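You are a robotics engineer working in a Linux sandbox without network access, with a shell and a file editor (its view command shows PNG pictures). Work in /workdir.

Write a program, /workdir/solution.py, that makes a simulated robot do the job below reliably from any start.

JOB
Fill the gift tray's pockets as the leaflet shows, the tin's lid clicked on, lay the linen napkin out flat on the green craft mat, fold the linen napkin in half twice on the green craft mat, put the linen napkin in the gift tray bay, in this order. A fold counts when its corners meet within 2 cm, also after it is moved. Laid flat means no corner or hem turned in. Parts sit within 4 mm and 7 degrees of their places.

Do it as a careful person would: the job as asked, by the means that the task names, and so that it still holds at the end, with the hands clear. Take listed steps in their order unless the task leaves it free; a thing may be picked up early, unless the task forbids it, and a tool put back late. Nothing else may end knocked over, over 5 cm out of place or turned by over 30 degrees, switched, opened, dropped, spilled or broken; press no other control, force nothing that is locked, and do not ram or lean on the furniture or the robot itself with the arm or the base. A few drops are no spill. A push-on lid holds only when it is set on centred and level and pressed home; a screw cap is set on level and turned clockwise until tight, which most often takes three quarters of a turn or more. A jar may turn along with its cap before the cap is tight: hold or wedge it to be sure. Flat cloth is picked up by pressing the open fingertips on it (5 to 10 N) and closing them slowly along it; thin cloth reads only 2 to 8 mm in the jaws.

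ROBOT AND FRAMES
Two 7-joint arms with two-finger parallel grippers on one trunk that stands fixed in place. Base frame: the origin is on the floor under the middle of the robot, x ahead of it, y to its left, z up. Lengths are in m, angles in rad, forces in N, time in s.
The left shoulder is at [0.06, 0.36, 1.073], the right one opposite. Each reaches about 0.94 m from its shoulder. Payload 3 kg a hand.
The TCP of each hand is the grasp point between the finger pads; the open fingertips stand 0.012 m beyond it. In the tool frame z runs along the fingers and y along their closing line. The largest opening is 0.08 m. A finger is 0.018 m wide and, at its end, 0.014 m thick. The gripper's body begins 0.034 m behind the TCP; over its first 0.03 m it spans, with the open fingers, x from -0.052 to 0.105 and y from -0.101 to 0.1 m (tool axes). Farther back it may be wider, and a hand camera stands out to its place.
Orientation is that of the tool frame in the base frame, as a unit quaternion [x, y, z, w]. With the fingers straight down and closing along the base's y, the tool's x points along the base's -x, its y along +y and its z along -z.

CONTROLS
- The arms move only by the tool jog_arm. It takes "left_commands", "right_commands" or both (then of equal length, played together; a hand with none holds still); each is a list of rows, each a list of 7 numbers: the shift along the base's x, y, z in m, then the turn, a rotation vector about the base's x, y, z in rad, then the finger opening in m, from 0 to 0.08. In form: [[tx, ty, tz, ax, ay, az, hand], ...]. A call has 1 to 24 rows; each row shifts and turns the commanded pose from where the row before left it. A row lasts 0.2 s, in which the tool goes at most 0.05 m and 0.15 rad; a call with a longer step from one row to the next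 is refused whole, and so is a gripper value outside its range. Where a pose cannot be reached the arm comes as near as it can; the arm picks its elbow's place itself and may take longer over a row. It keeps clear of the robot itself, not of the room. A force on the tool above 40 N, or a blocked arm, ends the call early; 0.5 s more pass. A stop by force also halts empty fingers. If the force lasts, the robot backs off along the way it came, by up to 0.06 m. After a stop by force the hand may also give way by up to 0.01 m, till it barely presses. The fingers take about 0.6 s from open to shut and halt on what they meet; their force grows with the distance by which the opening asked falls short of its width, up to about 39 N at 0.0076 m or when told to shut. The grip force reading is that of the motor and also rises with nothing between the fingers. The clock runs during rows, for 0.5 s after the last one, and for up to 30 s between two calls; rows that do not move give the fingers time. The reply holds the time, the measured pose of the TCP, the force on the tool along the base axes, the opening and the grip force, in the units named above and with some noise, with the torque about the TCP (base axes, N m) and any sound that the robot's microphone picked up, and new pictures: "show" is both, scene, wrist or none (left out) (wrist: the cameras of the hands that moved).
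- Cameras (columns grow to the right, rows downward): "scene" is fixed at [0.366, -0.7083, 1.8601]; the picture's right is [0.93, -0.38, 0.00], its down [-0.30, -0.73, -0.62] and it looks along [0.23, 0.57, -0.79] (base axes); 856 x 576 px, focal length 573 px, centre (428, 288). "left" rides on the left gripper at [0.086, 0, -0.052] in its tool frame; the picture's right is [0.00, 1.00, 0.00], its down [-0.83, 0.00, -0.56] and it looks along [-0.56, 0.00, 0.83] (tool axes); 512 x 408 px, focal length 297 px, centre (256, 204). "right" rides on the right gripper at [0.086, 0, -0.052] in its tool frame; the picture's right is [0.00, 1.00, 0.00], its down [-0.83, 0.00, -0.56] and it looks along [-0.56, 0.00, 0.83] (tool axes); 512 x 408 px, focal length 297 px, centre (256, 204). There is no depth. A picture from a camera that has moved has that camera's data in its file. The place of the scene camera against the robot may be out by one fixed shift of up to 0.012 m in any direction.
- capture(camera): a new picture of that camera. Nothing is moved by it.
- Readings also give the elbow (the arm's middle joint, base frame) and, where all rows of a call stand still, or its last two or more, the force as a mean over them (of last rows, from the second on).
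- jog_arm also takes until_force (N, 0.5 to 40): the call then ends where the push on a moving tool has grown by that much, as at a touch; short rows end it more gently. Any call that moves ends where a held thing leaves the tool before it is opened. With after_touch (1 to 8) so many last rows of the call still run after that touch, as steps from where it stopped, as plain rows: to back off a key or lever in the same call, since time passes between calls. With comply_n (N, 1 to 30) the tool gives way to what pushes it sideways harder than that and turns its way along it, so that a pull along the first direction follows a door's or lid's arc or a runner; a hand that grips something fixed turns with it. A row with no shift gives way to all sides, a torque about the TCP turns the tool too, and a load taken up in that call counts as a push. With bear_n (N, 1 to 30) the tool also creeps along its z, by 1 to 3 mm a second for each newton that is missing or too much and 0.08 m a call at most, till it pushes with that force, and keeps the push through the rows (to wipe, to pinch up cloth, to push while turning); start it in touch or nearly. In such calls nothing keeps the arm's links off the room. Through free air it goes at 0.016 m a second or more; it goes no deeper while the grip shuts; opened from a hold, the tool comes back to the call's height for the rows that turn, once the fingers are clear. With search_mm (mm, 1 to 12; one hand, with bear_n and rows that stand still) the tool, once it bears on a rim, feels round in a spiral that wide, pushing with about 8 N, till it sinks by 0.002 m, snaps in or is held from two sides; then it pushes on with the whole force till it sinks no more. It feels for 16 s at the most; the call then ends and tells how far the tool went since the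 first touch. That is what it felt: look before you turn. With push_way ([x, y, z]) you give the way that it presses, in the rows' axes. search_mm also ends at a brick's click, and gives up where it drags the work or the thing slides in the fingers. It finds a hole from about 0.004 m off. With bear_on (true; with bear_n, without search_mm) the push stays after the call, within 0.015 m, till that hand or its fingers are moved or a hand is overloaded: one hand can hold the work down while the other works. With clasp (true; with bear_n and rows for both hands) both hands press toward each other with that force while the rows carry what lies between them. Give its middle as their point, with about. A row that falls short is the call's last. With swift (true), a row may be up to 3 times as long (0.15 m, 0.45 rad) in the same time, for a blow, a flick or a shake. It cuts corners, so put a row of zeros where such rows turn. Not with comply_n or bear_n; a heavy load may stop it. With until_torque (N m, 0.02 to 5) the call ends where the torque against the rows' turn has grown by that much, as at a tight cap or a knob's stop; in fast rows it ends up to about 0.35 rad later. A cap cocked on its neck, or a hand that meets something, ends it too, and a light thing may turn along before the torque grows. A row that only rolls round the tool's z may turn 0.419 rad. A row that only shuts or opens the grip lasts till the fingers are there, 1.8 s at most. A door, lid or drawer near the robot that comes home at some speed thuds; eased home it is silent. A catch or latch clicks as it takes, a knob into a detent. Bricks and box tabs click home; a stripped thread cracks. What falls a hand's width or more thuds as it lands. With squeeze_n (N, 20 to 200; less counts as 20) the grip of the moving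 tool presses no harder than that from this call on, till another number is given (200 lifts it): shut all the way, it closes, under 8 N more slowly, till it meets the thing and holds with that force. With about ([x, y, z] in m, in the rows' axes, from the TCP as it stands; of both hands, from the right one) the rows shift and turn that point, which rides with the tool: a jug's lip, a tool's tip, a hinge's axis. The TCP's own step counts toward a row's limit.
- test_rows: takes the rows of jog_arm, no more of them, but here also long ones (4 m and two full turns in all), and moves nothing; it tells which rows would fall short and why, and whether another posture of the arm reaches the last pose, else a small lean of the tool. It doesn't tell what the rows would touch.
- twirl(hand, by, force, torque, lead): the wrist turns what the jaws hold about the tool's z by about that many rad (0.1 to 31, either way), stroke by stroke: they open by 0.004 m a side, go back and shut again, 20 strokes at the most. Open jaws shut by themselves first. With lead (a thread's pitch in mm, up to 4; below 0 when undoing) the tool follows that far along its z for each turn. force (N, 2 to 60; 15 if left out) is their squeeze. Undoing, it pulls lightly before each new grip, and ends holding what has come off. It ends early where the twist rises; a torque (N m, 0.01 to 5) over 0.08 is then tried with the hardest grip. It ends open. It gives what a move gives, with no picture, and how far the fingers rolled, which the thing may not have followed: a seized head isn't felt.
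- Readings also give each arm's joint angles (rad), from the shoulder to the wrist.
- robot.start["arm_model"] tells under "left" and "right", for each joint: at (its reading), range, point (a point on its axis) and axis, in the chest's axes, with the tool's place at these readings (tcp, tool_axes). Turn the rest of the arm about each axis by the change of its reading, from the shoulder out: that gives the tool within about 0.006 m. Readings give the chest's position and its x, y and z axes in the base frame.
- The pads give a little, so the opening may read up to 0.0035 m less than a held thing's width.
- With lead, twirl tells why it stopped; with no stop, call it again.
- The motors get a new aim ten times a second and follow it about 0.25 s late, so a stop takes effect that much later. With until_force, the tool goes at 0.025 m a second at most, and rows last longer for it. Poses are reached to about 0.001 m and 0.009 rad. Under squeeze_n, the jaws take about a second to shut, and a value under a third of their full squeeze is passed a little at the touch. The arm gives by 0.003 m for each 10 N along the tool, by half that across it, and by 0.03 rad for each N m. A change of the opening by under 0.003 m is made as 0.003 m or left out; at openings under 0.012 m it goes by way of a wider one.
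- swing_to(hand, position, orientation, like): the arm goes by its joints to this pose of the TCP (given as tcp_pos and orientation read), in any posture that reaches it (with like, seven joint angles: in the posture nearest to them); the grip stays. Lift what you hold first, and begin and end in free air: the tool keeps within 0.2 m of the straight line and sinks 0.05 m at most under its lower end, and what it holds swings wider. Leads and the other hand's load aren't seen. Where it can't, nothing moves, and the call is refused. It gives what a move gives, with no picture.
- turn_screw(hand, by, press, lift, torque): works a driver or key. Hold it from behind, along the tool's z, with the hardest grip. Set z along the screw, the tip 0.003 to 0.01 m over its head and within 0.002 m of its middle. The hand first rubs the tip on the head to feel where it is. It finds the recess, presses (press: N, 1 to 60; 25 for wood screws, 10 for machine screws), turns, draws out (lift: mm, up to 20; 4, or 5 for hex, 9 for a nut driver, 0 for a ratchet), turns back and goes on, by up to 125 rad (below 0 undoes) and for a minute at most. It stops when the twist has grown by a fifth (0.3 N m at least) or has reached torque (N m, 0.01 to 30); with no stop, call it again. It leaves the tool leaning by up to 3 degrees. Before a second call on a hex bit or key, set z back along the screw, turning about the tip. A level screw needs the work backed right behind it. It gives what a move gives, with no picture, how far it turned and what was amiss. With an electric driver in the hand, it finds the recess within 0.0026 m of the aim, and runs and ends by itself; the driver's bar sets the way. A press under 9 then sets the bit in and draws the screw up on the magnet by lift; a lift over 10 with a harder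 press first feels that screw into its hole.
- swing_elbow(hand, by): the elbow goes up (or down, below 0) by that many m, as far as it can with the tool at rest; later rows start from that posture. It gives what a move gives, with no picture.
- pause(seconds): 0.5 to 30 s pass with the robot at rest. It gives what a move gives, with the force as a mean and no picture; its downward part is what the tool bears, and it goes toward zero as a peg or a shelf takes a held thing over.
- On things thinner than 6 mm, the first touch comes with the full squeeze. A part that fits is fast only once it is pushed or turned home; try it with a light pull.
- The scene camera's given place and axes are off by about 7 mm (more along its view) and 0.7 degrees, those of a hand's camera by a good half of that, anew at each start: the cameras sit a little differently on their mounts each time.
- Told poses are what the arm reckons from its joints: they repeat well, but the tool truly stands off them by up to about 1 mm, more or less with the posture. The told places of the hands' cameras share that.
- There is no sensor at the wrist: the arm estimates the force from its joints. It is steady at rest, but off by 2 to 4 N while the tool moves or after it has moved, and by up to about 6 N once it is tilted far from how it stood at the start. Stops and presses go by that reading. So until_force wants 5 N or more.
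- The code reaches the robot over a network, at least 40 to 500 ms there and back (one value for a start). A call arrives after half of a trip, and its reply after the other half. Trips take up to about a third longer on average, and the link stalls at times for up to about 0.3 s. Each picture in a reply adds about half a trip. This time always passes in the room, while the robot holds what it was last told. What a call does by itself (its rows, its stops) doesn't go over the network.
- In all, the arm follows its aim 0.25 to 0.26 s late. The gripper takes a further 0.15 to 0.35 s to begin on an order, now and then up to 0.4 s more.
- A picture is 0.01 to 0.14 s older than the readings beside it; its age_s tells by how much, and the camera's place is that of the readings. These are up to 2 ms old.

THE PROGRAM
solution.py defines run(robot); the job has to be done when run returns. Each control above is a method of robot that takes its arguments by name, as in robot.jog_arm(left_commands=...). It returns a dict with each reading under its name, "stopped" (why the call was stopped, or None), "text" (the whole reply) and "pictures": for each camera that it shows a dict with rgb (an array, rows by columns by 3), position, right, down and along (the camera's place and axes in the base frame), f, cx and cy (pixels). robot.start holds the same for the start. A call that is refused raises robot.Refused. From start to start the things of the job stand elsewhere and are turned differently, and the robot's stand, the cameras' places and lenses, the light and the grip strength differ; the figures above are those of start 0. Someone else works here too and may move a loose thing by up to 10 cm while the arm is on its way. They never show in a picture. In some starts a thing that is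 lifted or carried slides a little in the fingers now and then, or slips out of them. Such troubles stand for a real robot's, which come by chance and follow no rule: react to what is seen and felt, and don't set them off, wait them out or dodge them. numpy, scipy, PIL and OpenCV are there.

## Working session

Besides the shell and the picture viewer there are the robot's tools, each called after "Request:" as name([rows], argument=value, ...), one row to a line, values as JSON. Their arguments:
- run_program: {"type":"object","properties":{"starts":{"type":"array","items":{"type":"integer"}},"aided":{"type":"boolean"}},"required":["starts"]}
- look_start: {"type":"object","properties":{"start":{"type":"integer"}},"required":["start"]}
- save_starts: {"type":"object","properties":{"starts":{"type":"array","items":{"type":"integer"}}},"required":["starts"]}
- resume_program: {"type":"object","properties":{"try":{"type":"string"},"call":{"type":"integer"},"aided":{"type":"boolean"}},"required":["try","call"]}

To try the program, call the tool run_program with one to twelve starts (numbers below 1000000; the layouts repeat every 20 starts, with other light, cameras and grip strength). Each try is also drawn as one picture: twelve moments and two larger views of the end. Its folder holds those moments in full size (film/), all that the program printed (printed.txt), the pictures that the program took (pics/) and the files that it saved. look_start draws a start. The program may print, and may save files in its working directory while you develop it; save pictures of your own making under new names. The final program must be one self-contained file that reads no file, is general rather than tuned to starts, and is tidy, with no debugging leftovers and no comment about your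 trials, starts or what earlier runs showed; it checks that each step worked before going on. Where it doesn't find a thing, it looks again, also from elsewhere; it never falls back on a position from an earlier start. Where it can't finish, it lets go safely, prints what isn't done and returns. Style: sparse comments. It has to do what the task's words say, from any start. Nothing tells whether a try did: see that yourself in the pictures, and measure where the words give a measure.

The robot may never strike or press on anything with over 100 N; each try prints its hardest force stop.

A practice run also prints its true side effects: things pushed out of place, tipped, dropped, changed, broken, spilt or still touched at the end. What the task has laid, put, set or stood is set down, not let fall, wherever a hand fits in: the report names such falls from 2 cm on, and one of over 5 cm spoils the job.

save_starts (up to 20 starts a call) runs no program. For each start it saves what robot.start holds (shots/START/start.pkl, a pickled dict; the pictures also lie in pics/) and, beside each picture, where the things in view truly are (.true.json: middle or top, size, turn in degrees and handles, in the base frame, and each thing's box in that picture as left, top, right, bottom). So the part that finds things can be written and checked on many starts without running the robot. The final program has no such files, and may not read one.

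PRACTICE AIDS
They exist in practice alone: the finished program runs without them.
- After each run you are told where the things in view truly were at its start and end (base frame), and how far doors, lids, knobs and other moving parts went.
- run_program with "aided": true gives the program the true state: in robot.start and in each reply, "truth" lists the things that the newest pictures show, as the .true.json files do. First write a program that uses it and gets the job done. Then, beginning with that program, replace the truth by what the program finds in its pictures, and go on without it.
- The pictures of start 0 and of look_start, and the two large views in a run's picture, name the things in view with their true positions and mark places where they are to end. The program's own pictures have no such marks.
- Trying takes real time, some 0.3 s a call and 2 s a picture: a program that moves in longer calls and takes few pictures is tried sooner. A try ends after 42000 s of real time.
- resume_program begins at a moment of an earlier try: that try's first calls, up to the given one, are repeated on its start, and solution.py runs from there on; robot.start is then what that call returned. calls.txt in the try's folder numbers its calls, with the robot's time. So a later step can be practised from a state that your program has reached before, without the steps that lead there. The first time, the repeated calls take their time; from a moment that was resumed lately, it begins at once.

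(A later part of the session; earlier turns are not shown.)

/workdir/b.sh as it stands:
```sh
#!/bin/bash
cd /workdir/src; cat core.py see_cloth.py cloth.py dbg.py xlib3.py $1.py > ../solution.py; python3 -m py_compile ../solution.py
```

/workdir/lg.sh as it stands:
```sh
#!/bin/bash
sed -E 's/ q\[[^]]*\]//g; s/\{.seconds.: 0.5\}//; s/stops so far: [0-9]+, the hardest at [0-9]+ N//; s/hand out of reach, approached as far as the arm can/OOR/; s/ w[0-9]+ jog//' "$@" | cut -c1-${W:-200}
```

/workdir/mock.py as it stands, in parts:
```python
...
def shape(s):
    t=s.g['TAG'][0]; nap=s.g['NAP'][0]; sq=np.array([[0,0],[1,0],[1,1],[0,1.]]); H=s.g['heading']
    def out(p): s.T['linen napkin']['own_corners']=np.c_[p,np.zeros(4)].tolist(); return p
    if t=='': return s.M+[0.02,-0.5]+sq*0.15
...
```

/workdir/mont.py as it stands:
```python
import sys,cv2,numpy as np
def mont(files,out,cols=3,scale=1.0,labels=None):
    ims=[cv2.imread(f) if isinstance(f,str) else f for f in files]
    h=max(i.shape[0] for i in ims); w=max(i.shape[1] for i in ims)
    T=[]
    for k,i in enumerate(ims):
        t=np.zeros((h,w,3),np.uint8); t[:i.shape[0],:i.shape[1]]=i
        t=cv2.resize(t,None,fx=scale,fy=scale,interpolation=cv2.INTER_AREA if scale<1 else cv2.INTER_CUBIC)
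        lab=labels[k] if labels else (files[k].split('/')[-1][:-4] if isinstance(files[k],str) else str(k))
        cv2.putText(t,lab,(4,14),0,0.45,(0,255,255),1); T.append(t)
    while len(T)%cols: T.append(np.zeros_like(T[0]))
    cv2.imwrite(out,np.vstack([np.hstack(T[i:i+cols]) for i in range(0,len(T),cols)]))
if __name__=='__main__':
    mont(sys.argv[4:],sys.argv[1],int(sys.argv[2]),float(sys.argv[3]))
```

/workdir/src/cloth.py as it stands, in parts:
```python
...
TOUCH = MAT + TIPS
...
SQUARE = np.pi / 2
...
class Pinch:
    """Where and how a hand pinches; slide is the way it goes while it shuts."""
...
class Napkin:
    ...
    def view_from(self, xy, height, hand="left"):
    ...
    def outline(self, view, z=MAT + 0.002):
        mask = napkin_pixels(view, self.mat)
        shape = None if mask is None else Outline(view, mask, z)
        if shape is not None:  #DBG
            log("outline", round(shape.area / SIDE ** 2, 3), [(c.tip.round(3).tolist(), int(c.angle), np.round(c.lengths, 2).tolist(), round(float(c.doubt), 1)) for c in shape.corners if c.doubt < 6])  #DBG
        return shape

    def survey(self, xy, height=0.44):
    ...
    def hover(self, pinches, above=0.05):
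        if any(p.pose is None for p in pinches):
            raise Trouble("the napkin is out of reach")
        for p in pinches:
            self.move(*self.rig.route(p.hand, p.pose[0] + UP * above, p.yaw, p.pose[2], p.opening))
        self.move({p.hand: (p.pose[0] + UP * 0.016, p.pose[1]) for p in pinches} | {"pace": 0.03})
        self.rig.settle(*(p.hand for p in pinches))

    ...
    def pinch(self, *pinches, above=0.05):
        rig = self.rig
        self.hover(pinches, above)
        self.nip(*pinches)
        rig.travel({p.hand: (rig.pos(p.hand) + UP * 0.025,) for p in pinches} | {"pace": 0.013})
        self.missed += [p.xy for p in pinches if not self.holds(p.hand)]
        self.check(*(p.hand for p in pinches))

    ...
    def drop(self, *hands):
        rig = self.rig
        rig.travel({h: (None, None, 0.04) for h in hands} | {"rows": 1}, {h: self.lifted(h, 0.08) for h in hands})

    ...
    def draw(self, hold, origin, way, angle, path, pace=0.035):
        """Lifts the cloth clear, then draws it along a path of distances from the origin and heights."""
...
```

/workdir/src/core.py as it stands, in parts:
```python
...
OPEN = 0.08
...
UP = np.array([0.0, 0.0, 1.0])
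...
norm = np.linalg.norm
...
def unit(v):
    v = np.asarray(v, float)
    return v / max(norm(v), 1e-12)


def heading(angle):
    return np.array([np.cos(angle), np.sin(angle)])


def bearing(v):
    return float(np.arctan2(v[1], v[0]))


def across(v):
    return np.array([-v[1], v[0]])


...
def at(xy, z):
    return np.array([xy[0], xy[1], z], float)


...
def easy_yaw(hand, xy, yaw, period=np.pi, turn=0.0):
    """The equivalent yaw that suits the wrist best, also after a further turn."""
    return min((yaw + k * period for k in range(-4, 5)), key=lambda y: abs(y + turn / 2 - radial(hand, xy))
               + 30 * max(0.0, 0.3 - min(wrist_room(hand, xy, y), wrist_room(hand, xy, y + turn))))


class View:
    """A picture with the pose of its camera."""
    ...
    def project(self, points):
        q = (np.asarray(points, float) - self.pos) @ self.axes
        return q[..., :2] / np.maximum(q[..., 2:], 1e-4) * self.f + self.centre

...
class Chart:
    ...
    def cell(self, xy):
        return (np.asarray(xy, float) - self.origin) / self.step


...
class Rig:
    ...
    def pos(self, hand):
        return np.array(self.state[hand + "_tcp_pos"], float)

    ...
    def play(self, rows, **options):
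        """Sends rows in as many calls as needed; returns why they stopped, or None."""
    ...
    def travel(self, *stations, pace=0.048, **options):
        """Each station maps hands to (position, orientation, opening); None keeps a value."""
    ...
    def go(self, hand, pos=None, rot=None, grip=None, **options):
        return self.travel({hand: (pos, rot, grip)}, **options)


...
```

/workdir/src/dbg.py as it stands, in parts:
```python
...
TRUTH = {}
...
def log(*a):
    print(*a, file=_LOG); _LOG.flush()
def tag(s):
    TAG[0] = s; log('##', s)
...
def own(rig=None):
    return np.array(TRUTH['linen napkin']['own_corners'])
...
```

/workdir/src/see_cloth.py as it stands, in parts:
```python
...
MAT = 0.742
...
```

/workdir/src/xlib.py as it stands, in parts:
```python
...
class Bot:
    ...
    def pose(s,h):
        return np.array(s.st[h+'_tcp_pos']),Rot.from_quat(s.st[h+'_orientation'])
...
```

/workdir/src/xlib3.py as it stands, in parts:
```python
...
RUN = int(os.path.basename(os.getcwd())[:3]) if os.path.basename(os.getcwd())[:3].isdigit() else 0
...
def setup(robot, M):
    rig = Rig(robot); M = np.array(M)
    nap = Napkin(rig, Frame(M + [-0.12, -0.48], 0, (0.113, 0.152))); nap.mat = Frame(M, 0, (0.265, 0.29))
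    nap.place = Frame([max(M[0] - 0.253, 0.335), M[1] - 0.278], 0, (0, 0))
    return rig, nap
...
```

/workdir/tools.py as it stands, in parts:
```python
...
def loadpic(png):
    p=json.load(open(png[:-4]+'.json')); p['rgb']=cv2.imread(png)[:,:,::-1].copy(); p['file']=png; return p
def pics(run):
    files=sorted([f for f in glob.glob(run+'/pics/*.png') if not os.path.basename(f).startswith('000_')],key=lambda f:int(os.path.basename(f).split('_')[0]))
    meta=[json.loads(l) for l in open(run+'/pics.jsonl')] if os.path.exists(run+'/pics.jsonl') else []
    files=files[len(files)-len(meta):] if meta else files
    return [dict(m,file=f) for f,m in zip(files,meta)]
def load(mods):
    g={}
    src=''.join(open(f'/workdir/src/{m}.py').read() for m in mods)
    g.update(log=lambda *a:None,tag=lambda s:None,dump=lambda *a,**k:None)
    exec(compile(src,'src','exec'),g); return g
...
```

```bash
cd /workdir; for k in 3 13 0 10 8 5 1 9 14 4 11 6; do echo -n "$k: "; grep -h "^hang" runs/023_start$k/log.txt | awk '{printf "%.2f ", $2}'; echo; done; python3 - <<'EOF'
from tools import *
F=[];L=[]
for k in (10,11,4,9,5,6):
    P=pics(f'runs/023_start{k}'); 
    Q=[p for p in P if p['tag']=='o' and [t for t in p['truth'] if t['name']=='linen napkin' and t['lies_open']>0.6]]
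    Q=[p for i,p in enumerate(Q) if i==len(Q)-1 or Q[i+1]['call']>p['call']+3]
    for p in Q: F.append(p['file']); L.append(f"{k} #{p['call']} "+str([t for t in p['truth'] if t['name']=='linen napkin'][0]['lies_open']))
print(len(F)); mont(F,'v/a.png',6,0.62,L)
EOF
```

```text
3: 0.27 0.26 0.37 0.37 0.26 0.32 0.32 0.31 0.33 0.32 
13: 0.18 0.38 0.37 0.38 0.40 
0: 0.22 0.39 0.35 0.33 0.28 0.30 0.30 0.30 0.30 
10: 0.27 0.39 0.42 
8: 0.30 0.30 0.30 0.37 0.27 0.26 0.29 0.30 0.35 
5: 0.23 0.34 0.34 0.39 
1: 0.24 0.32 0.41 0.35 
9: 0.25 0.38 0.27 0.39 0.41 
14: 0.28 0.34 
4: 0.27 0.37 
11: 0.23 0.42 0.39 
6: 0.26 0.25 0.25 0.37 0.36 
23
```

View /workdir/v/a.png

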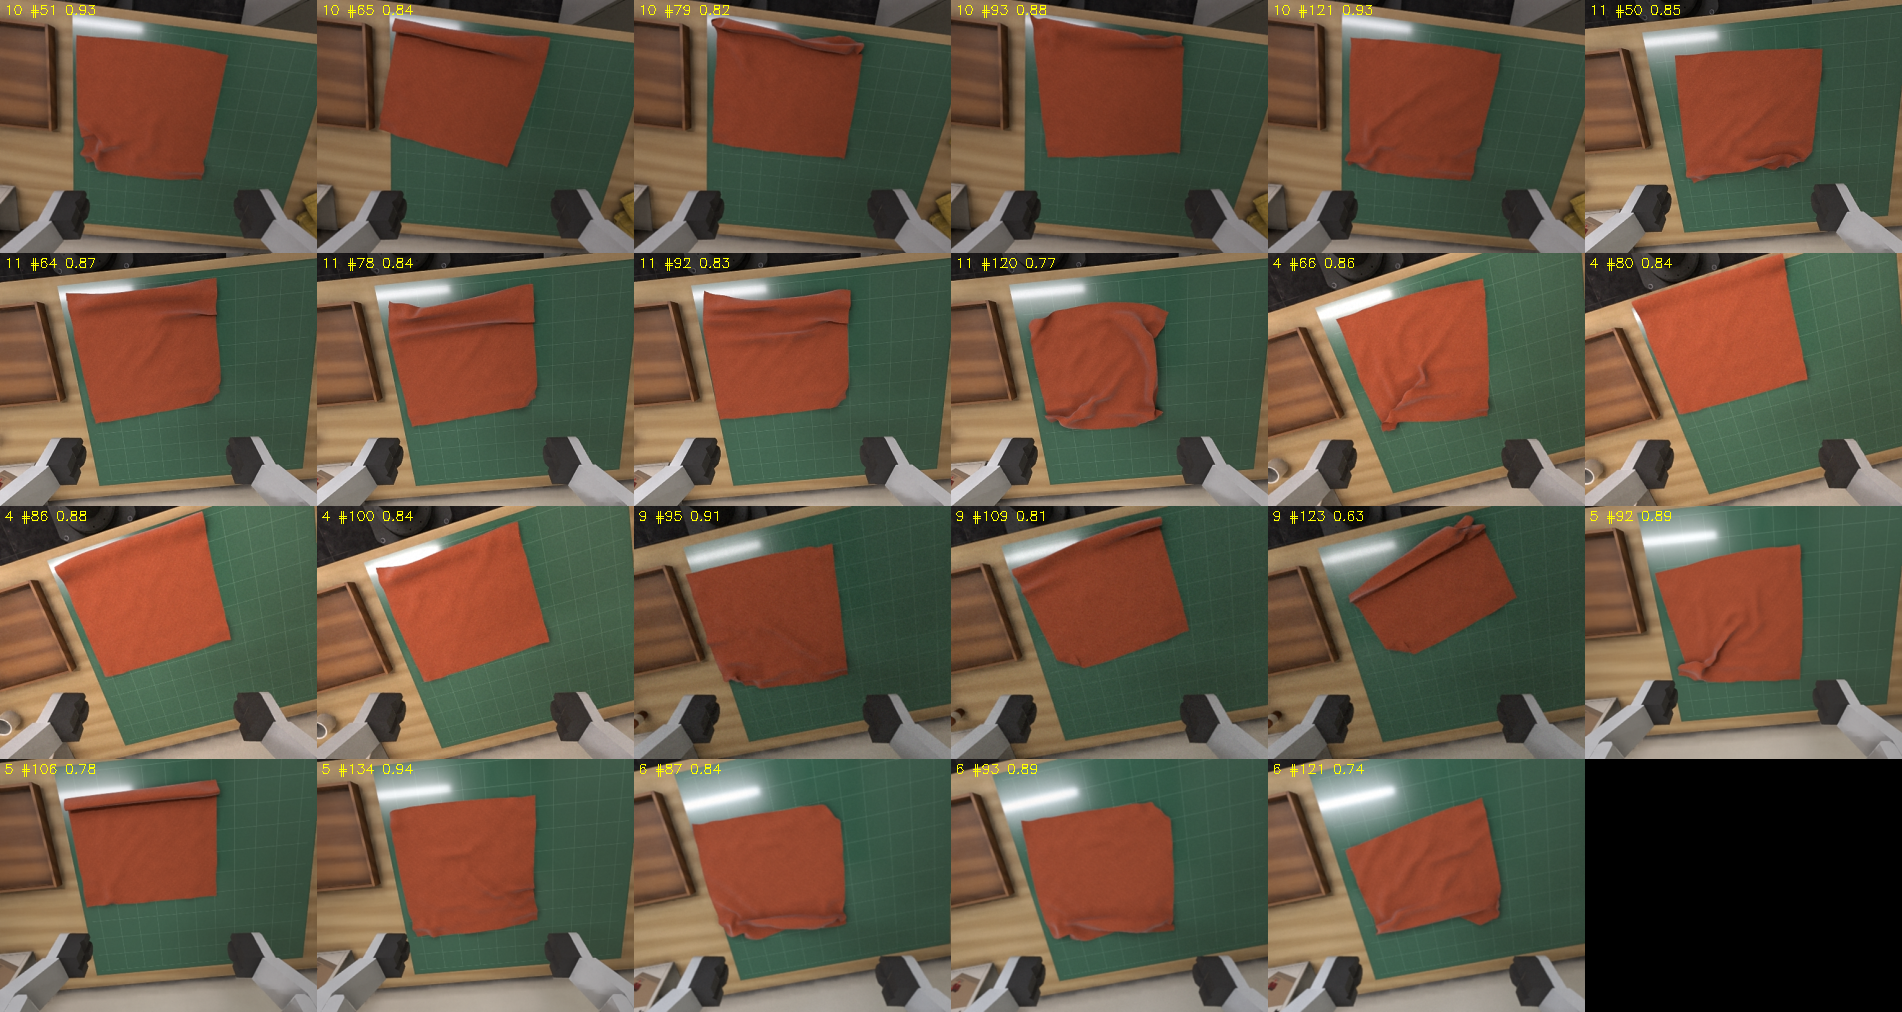

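```bash
cd /workdir; python3 - <<'EOF'
from tools import *
g=load(['core','see_cloth']); View=g['View']
ims=[]
def crop(k,call,ci=None,target=None):
    p=[p for p in pics(f'runs/023_start{k}') if p['call']==call][0]; v=View(loadpic(p['file']))
    c=np.array([t for t in p['truth'] if t['name']=='linen napkin'][0]['own_corners']); i=np.argmax(c[:,:2]@np.array(target))
    u=v.project(c[i]); im=cv2.imread(p['file']); x,y=int(u[0]),int(u[1]); im=cv2.copyMakeBorder(im,50,50,50,50,0)[y+10:y+90,x+10:x+90]
    im=cv2.resize(cv2.convertScaleAbs(im,alpha=1.6),None,fx=3.5,fy=3.5,interpolation=cv2.INTER_CUBIC); cv2.circle(im,(140,140),3,(255,255,0),-1)
    cv2.putText(im,f'{k} #{call} z{c[i,2]:.3f}',(3,15),0,0.5,(0,255,255),1); ims.append(im)
for call in (50,64,78,92): crop(11,call,target=[1,1])
for call in (109,123): crop(9,call,target=[1,-1])
top=np.hstack(ims); F=[];L=[]
for k in (13,10,14,11,5,9):
    P=pics(f'runs/023_start{k}'); F.append([p for p in P if p['tag']=='A'][0]['file'])
    if k==13: F.insert(0,[p for p in P if p['tag']=='o'][-0]['file'])
row=np.hstack([cv2.resize(cv2.imread(f),(336,268)) for f in F[:5]])
cv2.imwrite('v/a.png',np.vstack([top,row]))
EOF
grep -A12 "^## o" runs/023_start10/log.txt | head -24 | W=230 ./lg.sh
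```

```text
## o
4 t6.4  L [0.644, 0.102, 1.1051] F[-1.5, -0.3, 0.5] g0.0802 0.1N
5 pic left [[0.632, -0.012, 0.745], [0.74, 0.044, 0.741], [0.739, 0.065, 0.75], [0.579, 0.15, 0.756]] 0.22 0.808
outline 0.206 [([0.58, 0.13], 119, [0.03, 0.06], 5.6), ([0.655, 0.095], 111, [0.03, 0.06], 3.5), ([0.614, 0.029], 112, [0.06, 0.04], 3.3), ([0.699, -0.013], 76, [0.03, 0.03], 2.8), ([0.74, 0.042], 109, [0.05, 0.02], 4.2)]
flat? [0.1785 0.1438 0.1952 0.1455] 0.05549460556709565 0.2061158083788582
## P
6 t9.7  L [0.632, 0.1373, 0.8339] F[-0.9, 0.1, 1.3] g0.06 0.2N
7 t10.9  L [0.6321, 0.1371, 0.77] F[-0.9, 0.0, -0.4] g0.06 0.1N
8 t14.6  L [0.6489, 0.1309, 0.7555] F[-2.8, 0.4, 4.1] g0.0027 3.4N
9 t15.9  L [0.6483, 0.1309, 0.7802] F[-0.5, -0.5, -2.1] g0.0023 3.0N
10 t19.9  L [0.3536, 0.1585, 1.2238] F[-1.4, -0.4, -0.3] g0.0023 3.1N
11 t24.0  L [0.5451, 0.6311, 0.8339] F[-1.3, -1.4, -0.6] g0.0023 2.6N
## A
--
## o
19 t40.3  L [0.5, 0.4121, 1.1041] F[-1.6, 0.4, -1.4] g0.0802 0.2N
20 pic left [[0.485, 0.408, 0.743], [0.362, 0.43, 0.743], [0.497, 0.604, 0.743], [0.468, 0.623, 0.756]] 0.34 0.809
outline 0.344 [([0.49, 0.408], 104, [0.02, 0.05], 3.4), ([0.565, 0.709], 77, [0.07, 0.15], 1.5), ([0.477, 0.64], 72, [0.02, 0.02], 4.4)]
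21 t41.8  L [0.4915, 0.5339, 1.1341] F[-2.1, -1.6, -0.1] g0.0802 0.0N
22 pic left [[0.485, 0.408, 0.743], [0.362, 0.43, 0.743], [0.497, 0.604, 0.743], [0.468, 0.623, 0.756]] 0.34 0.809
outline 0.338 [([0.362, 0.428], 90, [0.04, 0.11], 0.7), ([0.489, 0.407], 99, [0.02, 0.05], 2.8), ([0.476, 0.63], 104, [0.11, 0.02], 3.3)]
flat? [0.3305 0.1799 0.25   0.1116] 0.03274241527533434 0.33839689275502943
pair [0.3622 0.4284] [0.5683 0.695 ] 0.337 11.3 [True, False]
## P
```

View /workdir/v/a.png

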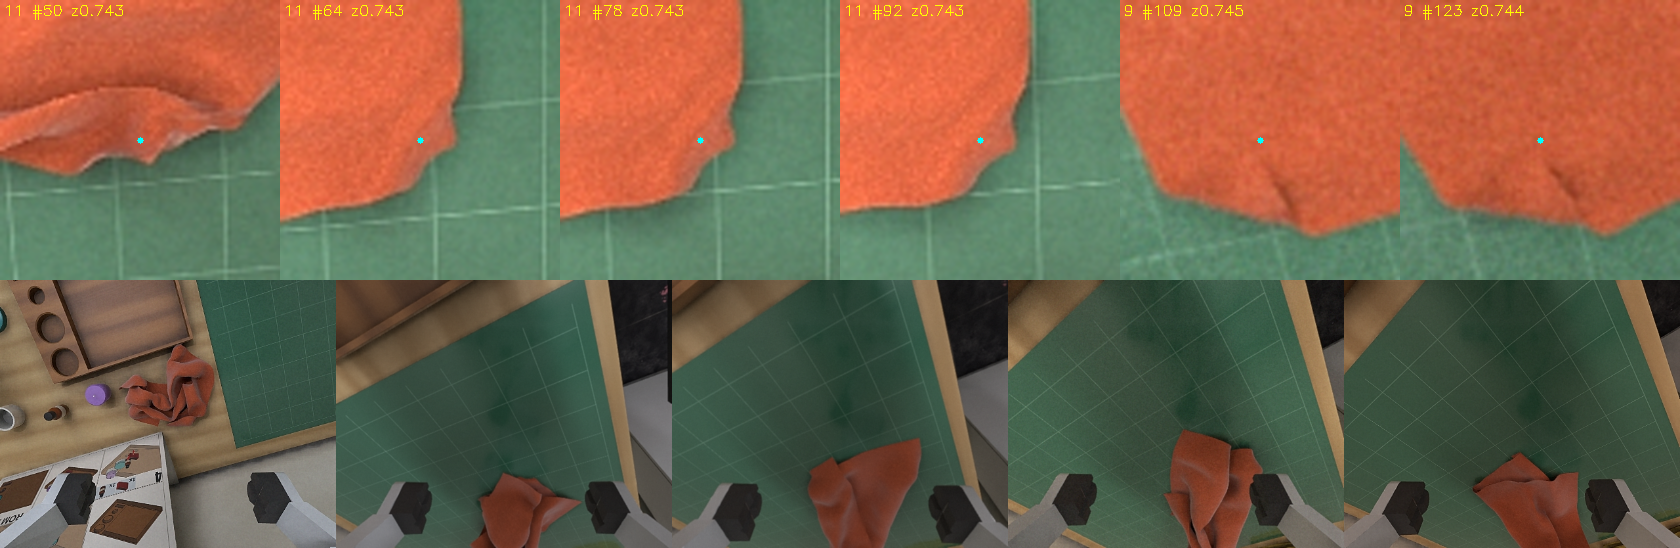

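```bash
cd /workdir; cat > an5.py <<'EOF'
from tools import *
import re
g=load(['core','see_cloth']); View=g['View']
def nap(p): return [t for t in p['truth'] if t['name']=='linen napkin'][0]
def crop(p,xyz,label,half=0.06,n=150):
    v=View(loadpic(p['file'])); ch=g['Chart'](xyz[:2],half,2*half/(n-1)); im=ch.draw(v,cv2.imread(p['file']),0.744)[::-1].copy()
    im=cv2.convertScaleAbs(im,alpha=1.5); cv2.putText(im,label,(2,11),0,0.38,(0,255,255),1); return im,ch
rows=[]
for r in sys.argv[1:]:
    P=pics('runs/'+r); log=open(f'runs/{r}/log.txt').read().splitlines()
    for i,p in enumerate(P):
        if p['tag']=='D' and i+1<len(P) and P[i+1]['tag']=='o':
            A=[q for q in P[:i] if q['tag']=='A'][-1]; O=[q for q in P[i+1:] if q['tag']=='o'][:4]
            def site(q):
                j=[j for j,l in enumerate(log) if l.startswith(f"{q['call']} pic")][0]; m=[re.search(r'[LR] \[([^]]*)\].* g([0-9.]+) ',l) for l in log[j:j+14] if ' jog' in l]
                return np.array(eval(m[1][1])),np.array(eval(m[2][1])),float(m[3][2])
            try: row=[]; S=[site(A),site(p)]
            except Exception: continue
            if not any(l=='## S4' for l in log[[j for j,l in enumerate(log) if l.startswith(f"{p['call']} pic")][0]:][:14]): continue
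            for q,(a,b,w) in zip((A,p),S):
                c=np.array(nap(q)['own_corners']); k=np.argmin(np.linalg.norm(c[:,:2]-a[:2],axis=1))
                im,ch=crop(q,a,f"{r.split('start')[1]} {q['tag']}#{q['call']} w{w*1000:.1f}")
                for x,col in((a,(255,255,0)),(b,(255,0,0)),(c[k],(0,255,0))): u=ch.cell(x[:2]); cv2.circle(im,(int(u[0]),149-int(u[1])),2,col,-1)
                row.append(im); 
                for o in (O[0],O[1] if len(O)>1 else O[0]): row.append(crop(o,np.array(nap(o)['own_corners'])[k],f"#{o['call']}")[0])
            rows.append(np.hstack(row))
if len(rows)%2: rows.append(rows[-1]*0)
cv2.imwrite('v/a.png',np.vstack([np.hstack([rows[i],rows[i][:,:10]*0,rows[i+1]]) for i in range(0,len(rows),2)]))
EOF
python3 an5.py 023_start{11,9,10,14,4,5,1,13,6}
```

```text
(no output)
```

View /workdir/v/a.png

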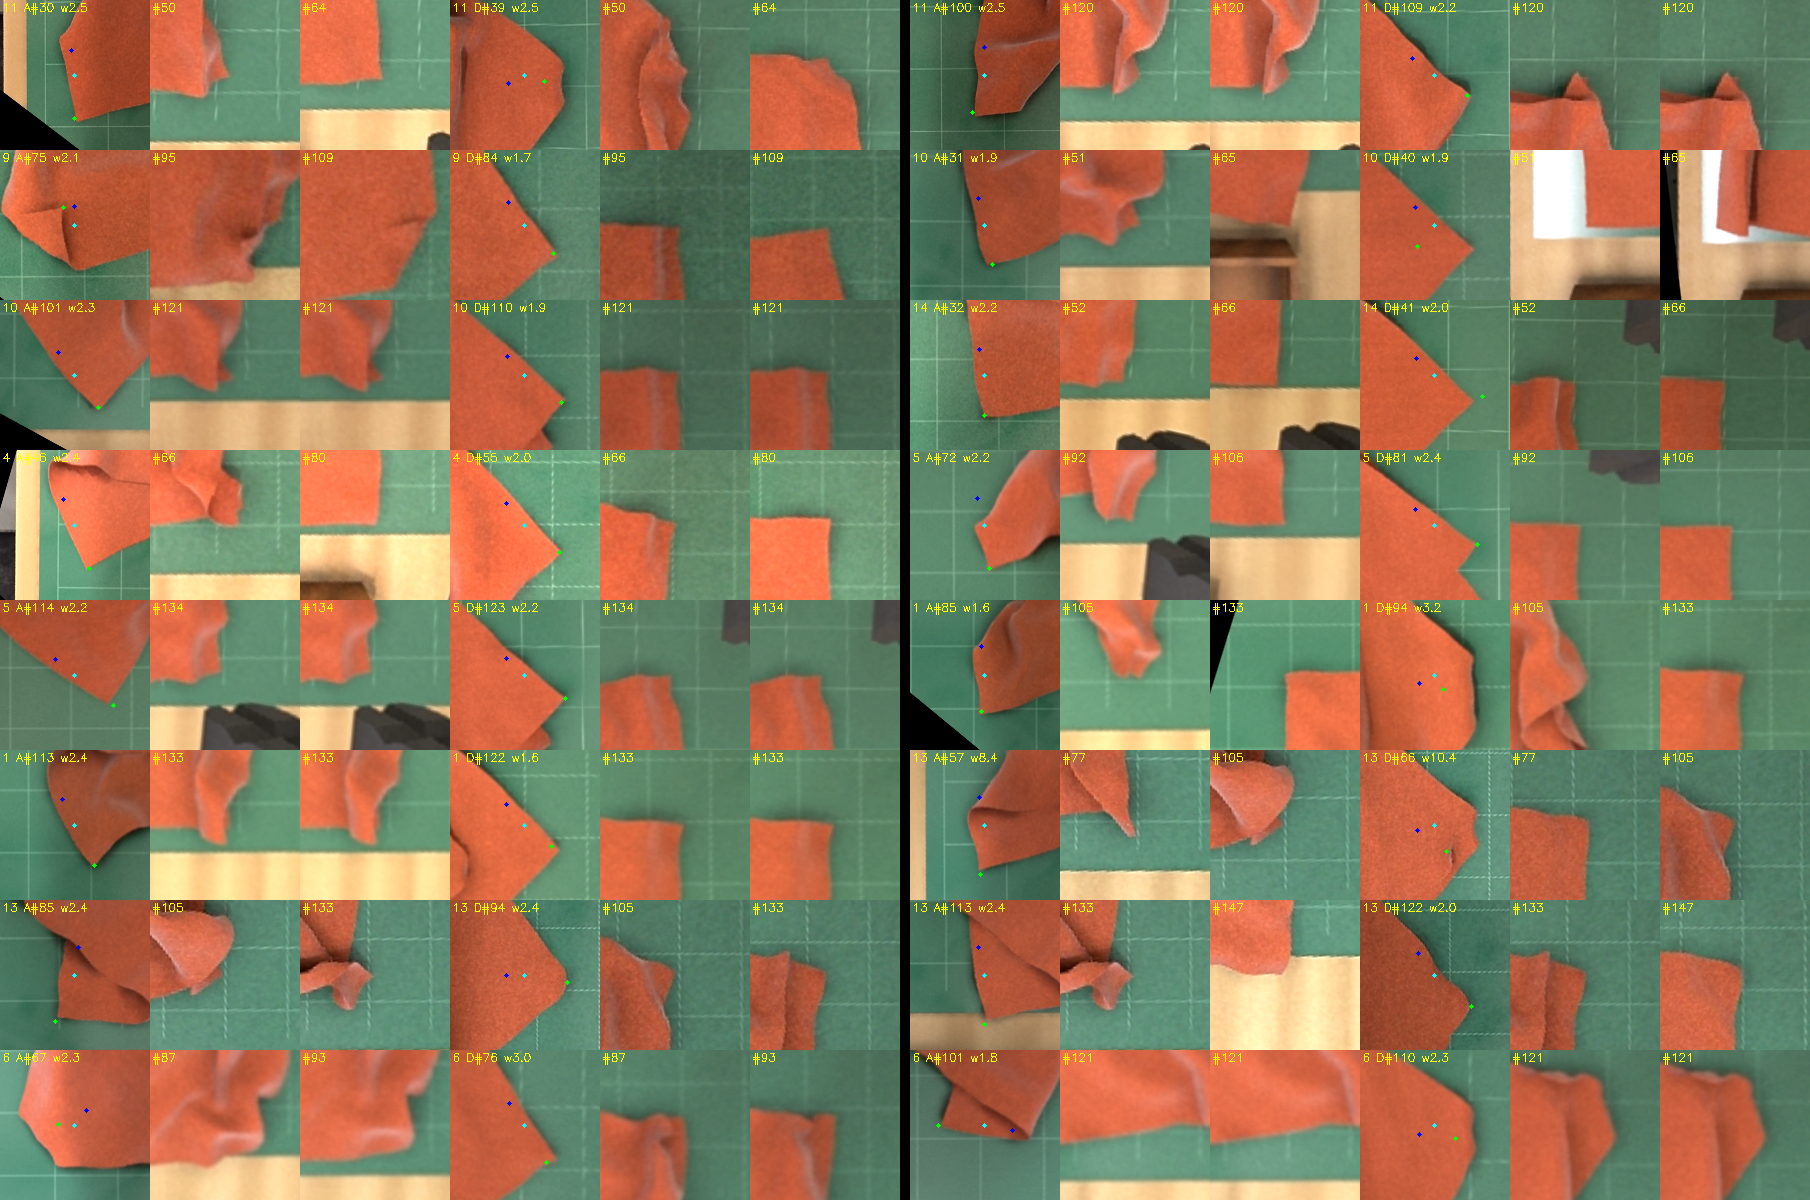

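```bash
cd /workdir; python3 - <<'EOF'
from tools import *
import re
def nap(p): return [t for t in p['truth'] if t['name']=='linen napkin'][0]
for k,call,xy in ((11,39,None),(9,75,None),(1,94,None),(13,66,None),(6,67,None),(6,110,None)):
    r=f'runs/023_start{k}'; log=open(r+'/log.txt').read().splitlines(); P=pics(r); out=[]; last=None; tagl=''
    for j,l in enumerate(log):
        if l.startswith('##'): tagl=l[3:]
        m=re.match(r'(\d+) pic \w+ (\[\[.*\]\])',l)
        if m:
            n=int(m[1]); c=np.array(eval(m[2]))
            if n>call: break
            J=[x for x in log[j+1:j+12] if ' jog' in x or ' pic ' in x]
            if len(J)>3 and not any(' pic ' in x for x in J[:4]):
                mm=[re.search(r'([LR]) \[([^]]*)\].* g([0-9.]+) ',x) for x in J[:4]]; a=np.array(eval(mm[2][2]))
                if a[2]<0.762: d=np.linalg.norm(c[:,:2]-a[:2],axis=1); out.append(f"#{n}{mm[2][1]} w{float(mm[3][3])*1e3:.1f} d{np.int32(d*1000).tolist()}")
    print(k,*out,sep='\n   ')
EOF
for k in 3 0 8; do echo == $k; grep -B7 "A MISS" runs/023_start$k/log.txt | grep -v "pic\|##" | W=170 ./lg.sh | tail -12; done
```

```text
11
   #5L w3.1 d[56, 98, 99, 124]
   #22L w2.5 d[49, 161, 241, 105]
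   #30R w2.5 d[390, 229, 54, 192]
   #39L w2.5 d[256, 28, 272, 28]
9
   #7L w3.0 d[138, 122, 108, 74]
   #24L w1.6 d[40, 45, 99, 183]
   #32R w3.2 d[147, 306, 103, 52]
   #51L w1.7 d[48, 248, 52, 229]
   #66L w1.4 d[235, 111, 75, 21]
   #75R w2.1 d[205, 8, 167, 347]
1
   #5L w2.4 d[56, 98, 99, 123]
   #36L w0.0 d[30, 188, 328, 234]
   #47L w2.4 d[81, 145, 293, 194]
   #55R w2.4 d[265, 60, 46, 136]
   #85R w1.6 d[51, 245, 378, 218]
   #94L w3.2 d[250, 20, 231, 25]
13
   #5L w2.0 d[105, 37, 31, 155]
   #22L w2.0 d[169, 163, 48, 126]
   #30R w2.0 d[61, 78, 342, 90]
   #49L w2.0 d[367, 241, 60, 229]
   #57R w8.4 d[62, 112, 283, 159]
   #66L w10.4 d[271, 39, 201, 28]
6
   #7L w2.3 d[80, 87, 83, 115]
   #24L w2.8 d[216, 55, 62, 45]
   #41L w3.5 d[187, 60, 106, 237]
   #58L w1.8 d[46, 177, 292, 31]
   #67R w2.3 d[111, 24, 107, 302]
6
   #7L w2.3 d[80, 87, 83, 115]
   #24L w2.8 d[216, 55, 62, 45]
   #41L w3.5 d[187, 60, 106, 237]
   #58L w1.8 d[46, 177, 292, 31]
   #67R w2.3 d[111, 24, 107, 302]
   #76L w3.0 d[52, 290, 56, 236]
   #93L w2.1 d[50, 262, 406, 245]
   #101R w1.8 d[367, 212, 59, 199]
   #110L w2.3 d[246, 75, 299, 29]
== 3
--
121 t249.0  L [0.3805, 0.1437, 1.2241] F[0.0, -1.4, 2.4] g0.0019 28.1N
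122 t253.0  L [0.5711, 0.6155, 0.8346] F[-0.2, 0.7, -0.1] g0.0019 27.5N
123 t255.8  R [0.4361, 0.2813, 0.9031] F[-2.4, -0.6, 0.0] g0.0795 0.1N
outline 0.345 [([0.532, 0.416], 102, [0.03, 0.28], 2.2)]
hang 0.3252078427876435
A MISS
125 t258.5  R [0.4362, 0.2809, 0.9833] F[0.5, 0.8, -2.1] g0.0396 0.1N
126 t260.0  R [0.4359, 0.2813, 0.9029] F[1.3, 1.1, -0.6] g0.0795 0.1N
outline 0.348 [([0.532, 0.416], 107, [0.03, 0.28], 2.6)]
hang 0.32498789935779426
A MISS
== 0
--
151 t334.1  L [0.474, 0.0788, 1.2237] F[1.6, -0.3, -1.8] g0.0021 39.7N
152 t338.0  L [0.6705, 0.549, 0.834] F[0.1, -1.5, -1.0] g0.0021 39.0N
153 t341.2  R [0.5335, 0.2153, 0.904] F[-0.4, -0.6, 1.6] g0.08 0.1N
outline 0.404 [([0.554, 0.327], 91, [0.06, 0.03], 1.7), ([0.493, 0.413], 105, [0.02, 0.1], 3.1)]
hang 0.29890007323998957
A MISS
155 t343.1  R [0.5337, 0.2157, 0.9845] F[-1.9, -1.1, 1.7] g0.04 0.1N
156 t344.0  R [0.5335, 0.216, 0.9052] F[-1.2, -1.7, 1.6] g0.08 0.0N
outline 0.412 [([0.558, 0.327], 100, [0.04, 0.03], 2.0), ([0.493, 0.412], 105, [0.03, 0.1], 2.8), ([0.484, 0.312], 88, [0.02, 0.06], 2.0)]
hang 0.2993202392716754
A MISS
== 8
128 t297.1  R [0.5932, 0.2411, 0.7693] F[0.3, 0.1, -0.1] g0.0499 0.1N
129 t300.6  R [0.5726, 0.2451, 0.7573] F[1.5, 0.0, 3.2] g0.0 32.6N
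130 t301.9  R [0.5726, 0.2459, 0.7819] F[0.4, 0.5, -0.2] g0.0 33.0N
A MISS
--
outline 0.433 [([0.589, 0.234], 108, [0.03, 0.19], 2.6), ([0.532, 0.303], 96, [0.02, 0.03], 2.5), ([0.563, 0.235], 85, [0.04, 0.04], 0.8)]
hang 0.30007183008174815
134 t307.5  R [0.5458, 0.2495, 0.8028] F[1.6, 0.7, -0.9] g0.0698 0.1N
135 t308.6  R [0.546, 0.2495, 0.7701] F[0.3, -0.2, 0.3] g0.0698 0.1N
136 t312.6  R [0.5145, 0.2542, 0.7558] F[2.2, 1.2, 5.3] g0.0 32.7N
137 t314.0  R [0.5147, 0.255, 0.7808] F[0.8, 0.3, 1.2] g0.0 32.6N
A MISS
```

```bash
cd /workdir; python3 - <<'EOF'
from tools import *
F=[];L=[]
for k in (3,0,8,13,5,1,9):
    r=f'runs/023_start{k}'; log=open(r+'/log.txt').read().splitlines(); P={p['call']:p for p in pics(r)}; last=None; seen=0
    for j,l in enumerate(log):
        if ' pic ' in l: last=int(l.split()[0]); lj=j
        if l.endswith('MISS'):
            seen+=1
            if seen%2: F.append(P[last]['file']); L.append(f"{k} #{last} {l} {'tried' if any(' jog' in x for x in log[lj:j]) else 'none'}")
mont(F,'v/b.png',6,0.55,L)
EOF
```

```text
(no output)
```

View /workdir/v/b.png

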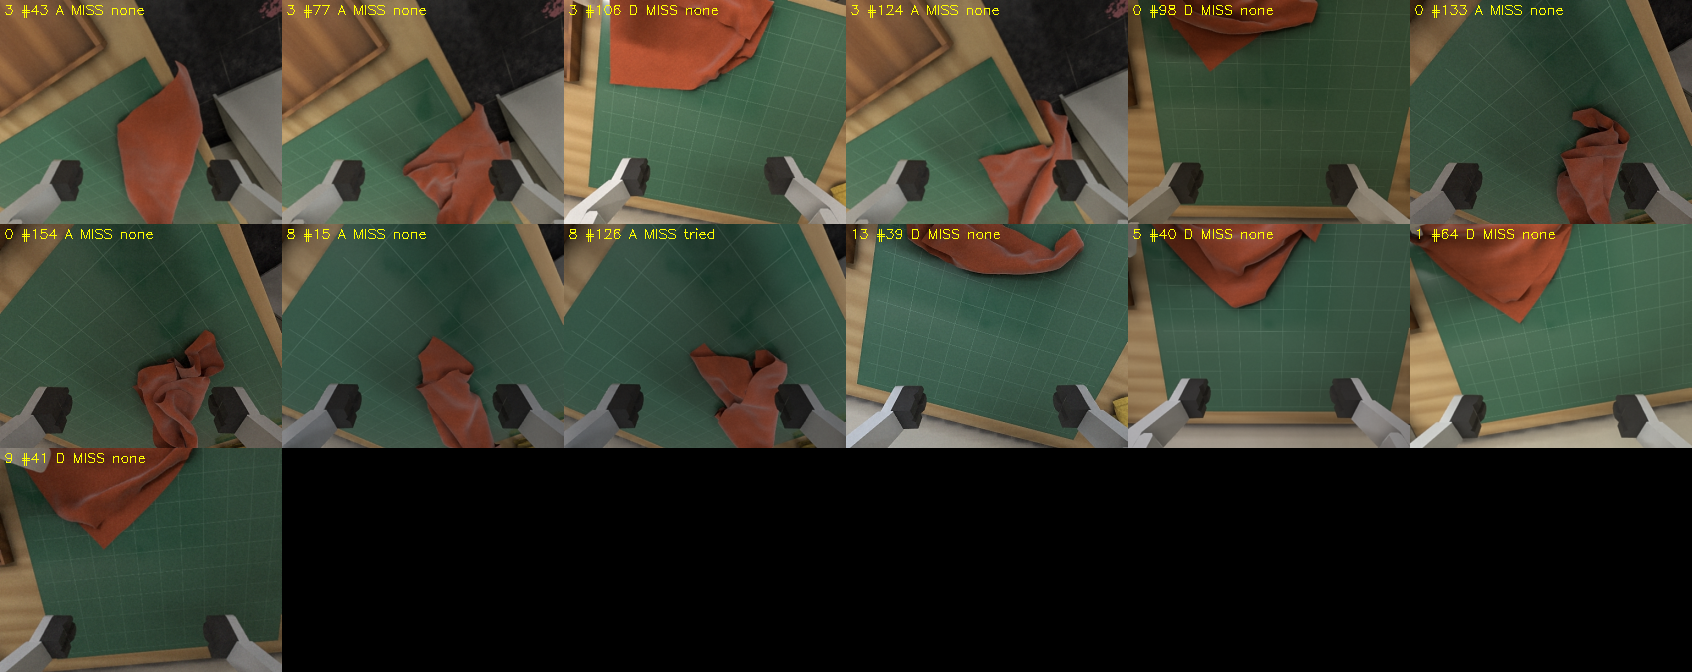

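```bash
cd /workdir; python3 - <<'EOF'
from tools import *
g=load(['core','see_cloth']); View=g['View']
def nap(p): return [t for t in p['truth'] if t['name']=='linen napkin'][0]
ims=[]
for k,call in ((9,75),(6,67),(13,66),(11,39),(9,0),(13,0)):
    P=pics(f'runs/023_start{k}'); p=[p for p in P if p['call']==call or (call==0 and p['tag']=='o')][0]; v=View(loadpic(p['file'])); c=np.array(nap(p)['own_corners'])[1]
    u=v.project(c); h=int(297*0.06/np.linalg.norm(v.pos-c)); im=cv2.copyMakeBorder(cv2.imread(p['file']),200,200,200,200,0); x,y=int(u[0])+200,int(u[1])+200
    im=cv2.resize(cv2.convertScaleAbs(im[y-h:y+h,x-h:x+h],alpha=1.9),(320,320),interpolation=cv2.INTER_CUBIC); cv2.circle(im,(160,160),2,(255,255,0),-1); cv2.putText(im,f'{k} #{p["call"]} z{c[2]}',(3,15),0,0.5,(0,255,255),1); ims.append(im)
cv2.imwrite('v/a.png',np.hstack(ims))
EOF
for k in 3 13 0 10 8 5 1 9 14 4 11 6; do echo -n "$k: "; grep -oE "g0.00[1-9][0-9]* [0-9.]+N" runs/023_start$k/log.txt | awk '{printf "%d ", $2}' | cut -c1-100; echo; done
```

```text
3: 5 4 4 3 4 9 8 7 7 7 28 27 28 27 27 28 27 28 28 28 2 2 28 27 28 4 4 4 3 4 6 6 4 5 4 5 3 28 28 27 28 

13: 30 30 30 30 30 30 29 30 30 29 29 30 30 29 29 30 30 30 17 18 30 16 30 16 29 29 30 30 30 29 29 7 7 30 

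0: 4 4 3 3 39 3 38 39 39 39 38 39 39 39 39 5 38 38 38 38 38 38 38 38 39 38 38 39 39 39 38 39 39 39 39 5

10: 3 3 3 2 3 23 22 23 23 23 22 22 23 22 23 22 22 23 23 22 22 23 23 23 4 23 5 22 4 23 5 23 4 23 5 22 7 2

8: 7 7 7 7 7 4 4 4 4 42 41 4 41 4 42 4 4 4 42 4 42 4 41 6 4 4 4 5 5 5 5 5 4 42 42 41 6 41 5 41 5 42 42 

5: 3 38 37 37 38 5 38 37 37 37 4 38 38 37 38 37 37 5 38 3 37 3 37 3 37 3 37 4 38 37 38 38 5 37 38 38 37

1: 8 6 6 7 6 37 3 38 2 38 3 37 3 38 2 37 2 37 38 38 37 37 38 37 38 37 38 36 36 35 36 38 38 35 38 35 38 

9: 9 9 8 8 8 42 41 41 41 9 8 42 8 42 8 41 42 42 41 42 42 41 42 42 42 42 41 41 41 41 42 41 42 42 42 41 4

14: 7 7 7 7 7 5 4 4 4 10 10 5 10 4 10 3 27 26 10 27 10 27 10 4 26 4 26 3 26 3 26 3 26 3 26 6 5 4 5 6 4 2

4: 4 3 2 3 3 22 22 22 23 23 23 22 22 23 23 23 22 22 23 23 23 7 7 22 8 22 7 3 22 23 8 23 7 23 7 22 23 22

11: 4 2 23 23 22 3 3 3 3 3 3 3 3 3 3 2 23 22 3 23 3 23 5 3 23 3 22 3 23 4 23 3 23 4 22 22 3 22 3 22 3 22

6: 2 26 27 27 27 6 6 6 5 6 5 4 4 4 5 27 27 27 26 27 4 4 27 3 27 4 7 6 6 3 5 3 5 3 27 27 27 26 4 3 26 4 
```

View /workdir/v/a.png

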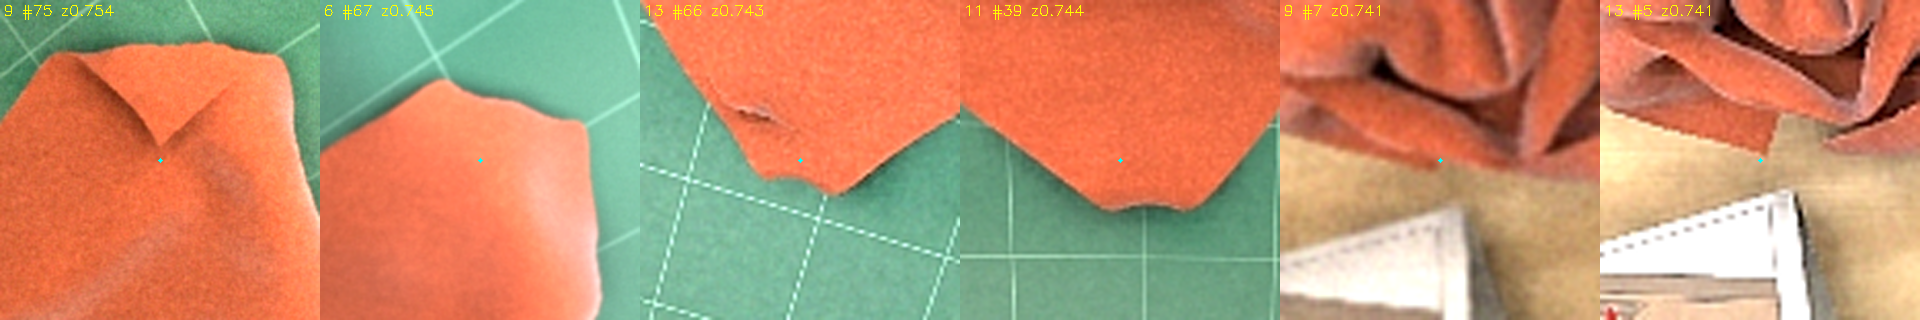

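```bash
cd /workdir; cat > src/x18.py <<'EOF'
@guarded
def run(robot):
    rig, nap = setup(robot, (0.635, 0.4)); kind = ['stroke', 'diag', 'along', 'whip'][(RUN - 24) % 4]; print(kind, end=' ')
    def look():
        c = own()[1, :2] if 'linen napkin' in TRUTH else np.array([0.7, 0.42])
        tag('k'); shape = nap.outline(nap.view_from(c - [0.02, 0.02], 0.16)); c = own()
        print(int(1000 * norm(c[1] - c[0])), int(1000 * norm(c[1] - c[2])), 'z%d' % (1000 * (c[1, 2] - MAT)), end='; ')
        out = unit(c[1, :2] - c[3, :2]); p = shape.points[shape.seen]; p = p[np.abs((p - c[1, :2]) @ across(out)) < 0.012]
        return p[np.argmax(p @ out)], out
    nap.survey(np.array([0.55, 0.3]))
    for i in range(3):
        tip, out = look(); yaw = easy_yaw('left', tip, bearing(out) + SQUARE)
        if kind == 'stroke':
            p = Pinch('left', tip - out * (0.035 + 0.008 * i), yaw, 0.02); nap.hover([p], 0.03)
            rig.go('left', p.pose[0], pace=0.005); op = np.linspace(0.028, 0.08, 7)
            rig.play({'left': [[*(out * 0.03 / 7), 0, 0, 0, 0.02 * (-1) ** j, o] for j, o in enumerate(op)]}); rig.grip['left'] = OPEN
            rig.go('left', rig.pos('left') + UP * 0.04, pace=0.02)
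            continue
        if kind == 'diag': p = Pinch('left', tip - out * 0.028, yaw, 0.04, -out * 0.018)
        elif kind == 'along': p = Pinch('left', tip - out * 0.012, easy_yaw('left', tip, bearing(-out)), 0.04)
        else: p = Pinch('left', tip - out * 0.11, yaw, 0.05)
        nap.pinch(p, above=0.03)
        if kind == 'whip':
            rig.go('left', rig.pos('left') + at(-out * 0.02, 0.12))
            rig.play({'left': [[*(out * 0.12 * s), 0, 0, 0, 0, 0] for s in (1, -1, 1, -1, 1, -1)]}, swift=True)
            rig.travel({'left': (at(p.xy + out * 0.06, TOUCH + 0.1),)}, {'left': (at(p.xy - out * 0.03, TOUCH + 0.008),)}, pace=0.03)
        else:
            rig.travel({'left': (rig.pos('left') + at(out * 0.035, 0),)}, {'left': (rig.pos('left') + at(out * 0.02, -0.018),)}, pace=0.015)
        nap.drop('left')
    look()
EOF
./b.sh x18
```

```text
(no output)
```

Request:
resume_program(try="023_start11", call=64, aided=true)

```text
start 11: the program ran to its end; ended at 200 s after 25 calls; force stops 0; side effects: none; picture: runs/024_start11/film.png
truly, at the start (base frame, m): votive cup middle [0.45, -0.353, 0.757], turned -11.0 degrees; candle tin middle [0.664, -0.33, 0.76], turned -89.0 degrees; sealed scent vial middle [0.585, -0.439, 0.771], turned -143.0 degrees; matchbox middle [0.475, -0.431, 0.758], turned 53.0 degrees; votive candle middle [0.704, -0.15, 0.765], turned -119.0 degrees; tin lid middle [0.574, -0.312, 0.746], turned -103.0 degrees; linen napkin middle [0.726, -0.014, 0.762], its own corners [[0.682, -0.112, 0.745], [0.79, -0.056, 0.741], [0.789, -0.035, 0.75], [0.629, 0.051, 0.756]], 22% lying open; green craft mat top [0.635, 0.4, 0.742], turned -90.0 degrees; gift tray bay top [0.515, -0.043, 0.745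], turned -90.0 degrees; wooden gift tray middle [0.515, -0.08, 0.754], turned -90.0 degrees; gift set leaflet middle [0.876, -0.26, 0.883], turned -90.0 degrees; blue flower glass middle [0.615, -0.575, 0.77], turned -90.0 degrees
truly, at the end (base frame, m): votive cup middle [0.45, -0.353, 0.757], turned -11.0 degrees; candle tin middle [0.664, -0.33, 0.76], turned -89.0 degrees; sealed scent vial middle [0.585, -0.439, 0.771], turned -143.0 degrees; matchbox middle [0.475, -0.431, 0.758], turned 53.0 degrees; votive candle middle [0.704, -0.15, 0.765], turned -119.0 degrees; tin lid middle [0.574, -0.312, 0.746], turned -103.0 degrees; linen napkin middle [0.494, 0.252, 0.744], its own corners [[0.395, 0.407, 0.743], [0.37, 0.074, 0.741], [0.67, 0.1, 0.747], [0.62, 0.408, 0.743]], 89% lying open; gift tray bay top [0.515, -0.043, 0.745], turned -90.0 degrees; wooden gift tray middle [0.515, -0.08, 0.754], turned -90.0 degrees; blue flower glass middle [0.615, -0.575, 0.77], turned -90.0 degrees; blue flower glass middle [0.585, -0.66, 0.77], turned -90.0 degrees; blue flower glass middle [0.705, -0.575, 0.77], turned -90.0 degrees
stroke 334 299 z1; 333 299 z-1; 331 299 z-1; 333 301 z-1;
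```

```bash
cd /workdir; python3 - <<'EOF'
s=open('src/x18.py').read()
s=s.replace("(RUN - 24) % 4","(RUN - 25) % 4").replace("own()[1, :2] if","own()[3, :2] if").replace("norm(c[1] - c[0])), int(1000 * norm(c[1] - c[2])), 'z%d' % (1000 * (c[1, 2] - MAT))","norm(c[3] - c[2])), 'z%d' % (1000 * (c[3, 2] - MAT))")
s=s.replace("out = unit(c[1, :2] - c[3, :2])","out = heading(np.pi / 4)").replace("(p - c[1, :2])","(p - c[3, :2])")
open('src/x18.py','w').write(s)
EOF
./b.sh x18; ls runs | tail -2
```

```text
023_start9
024_start11
```

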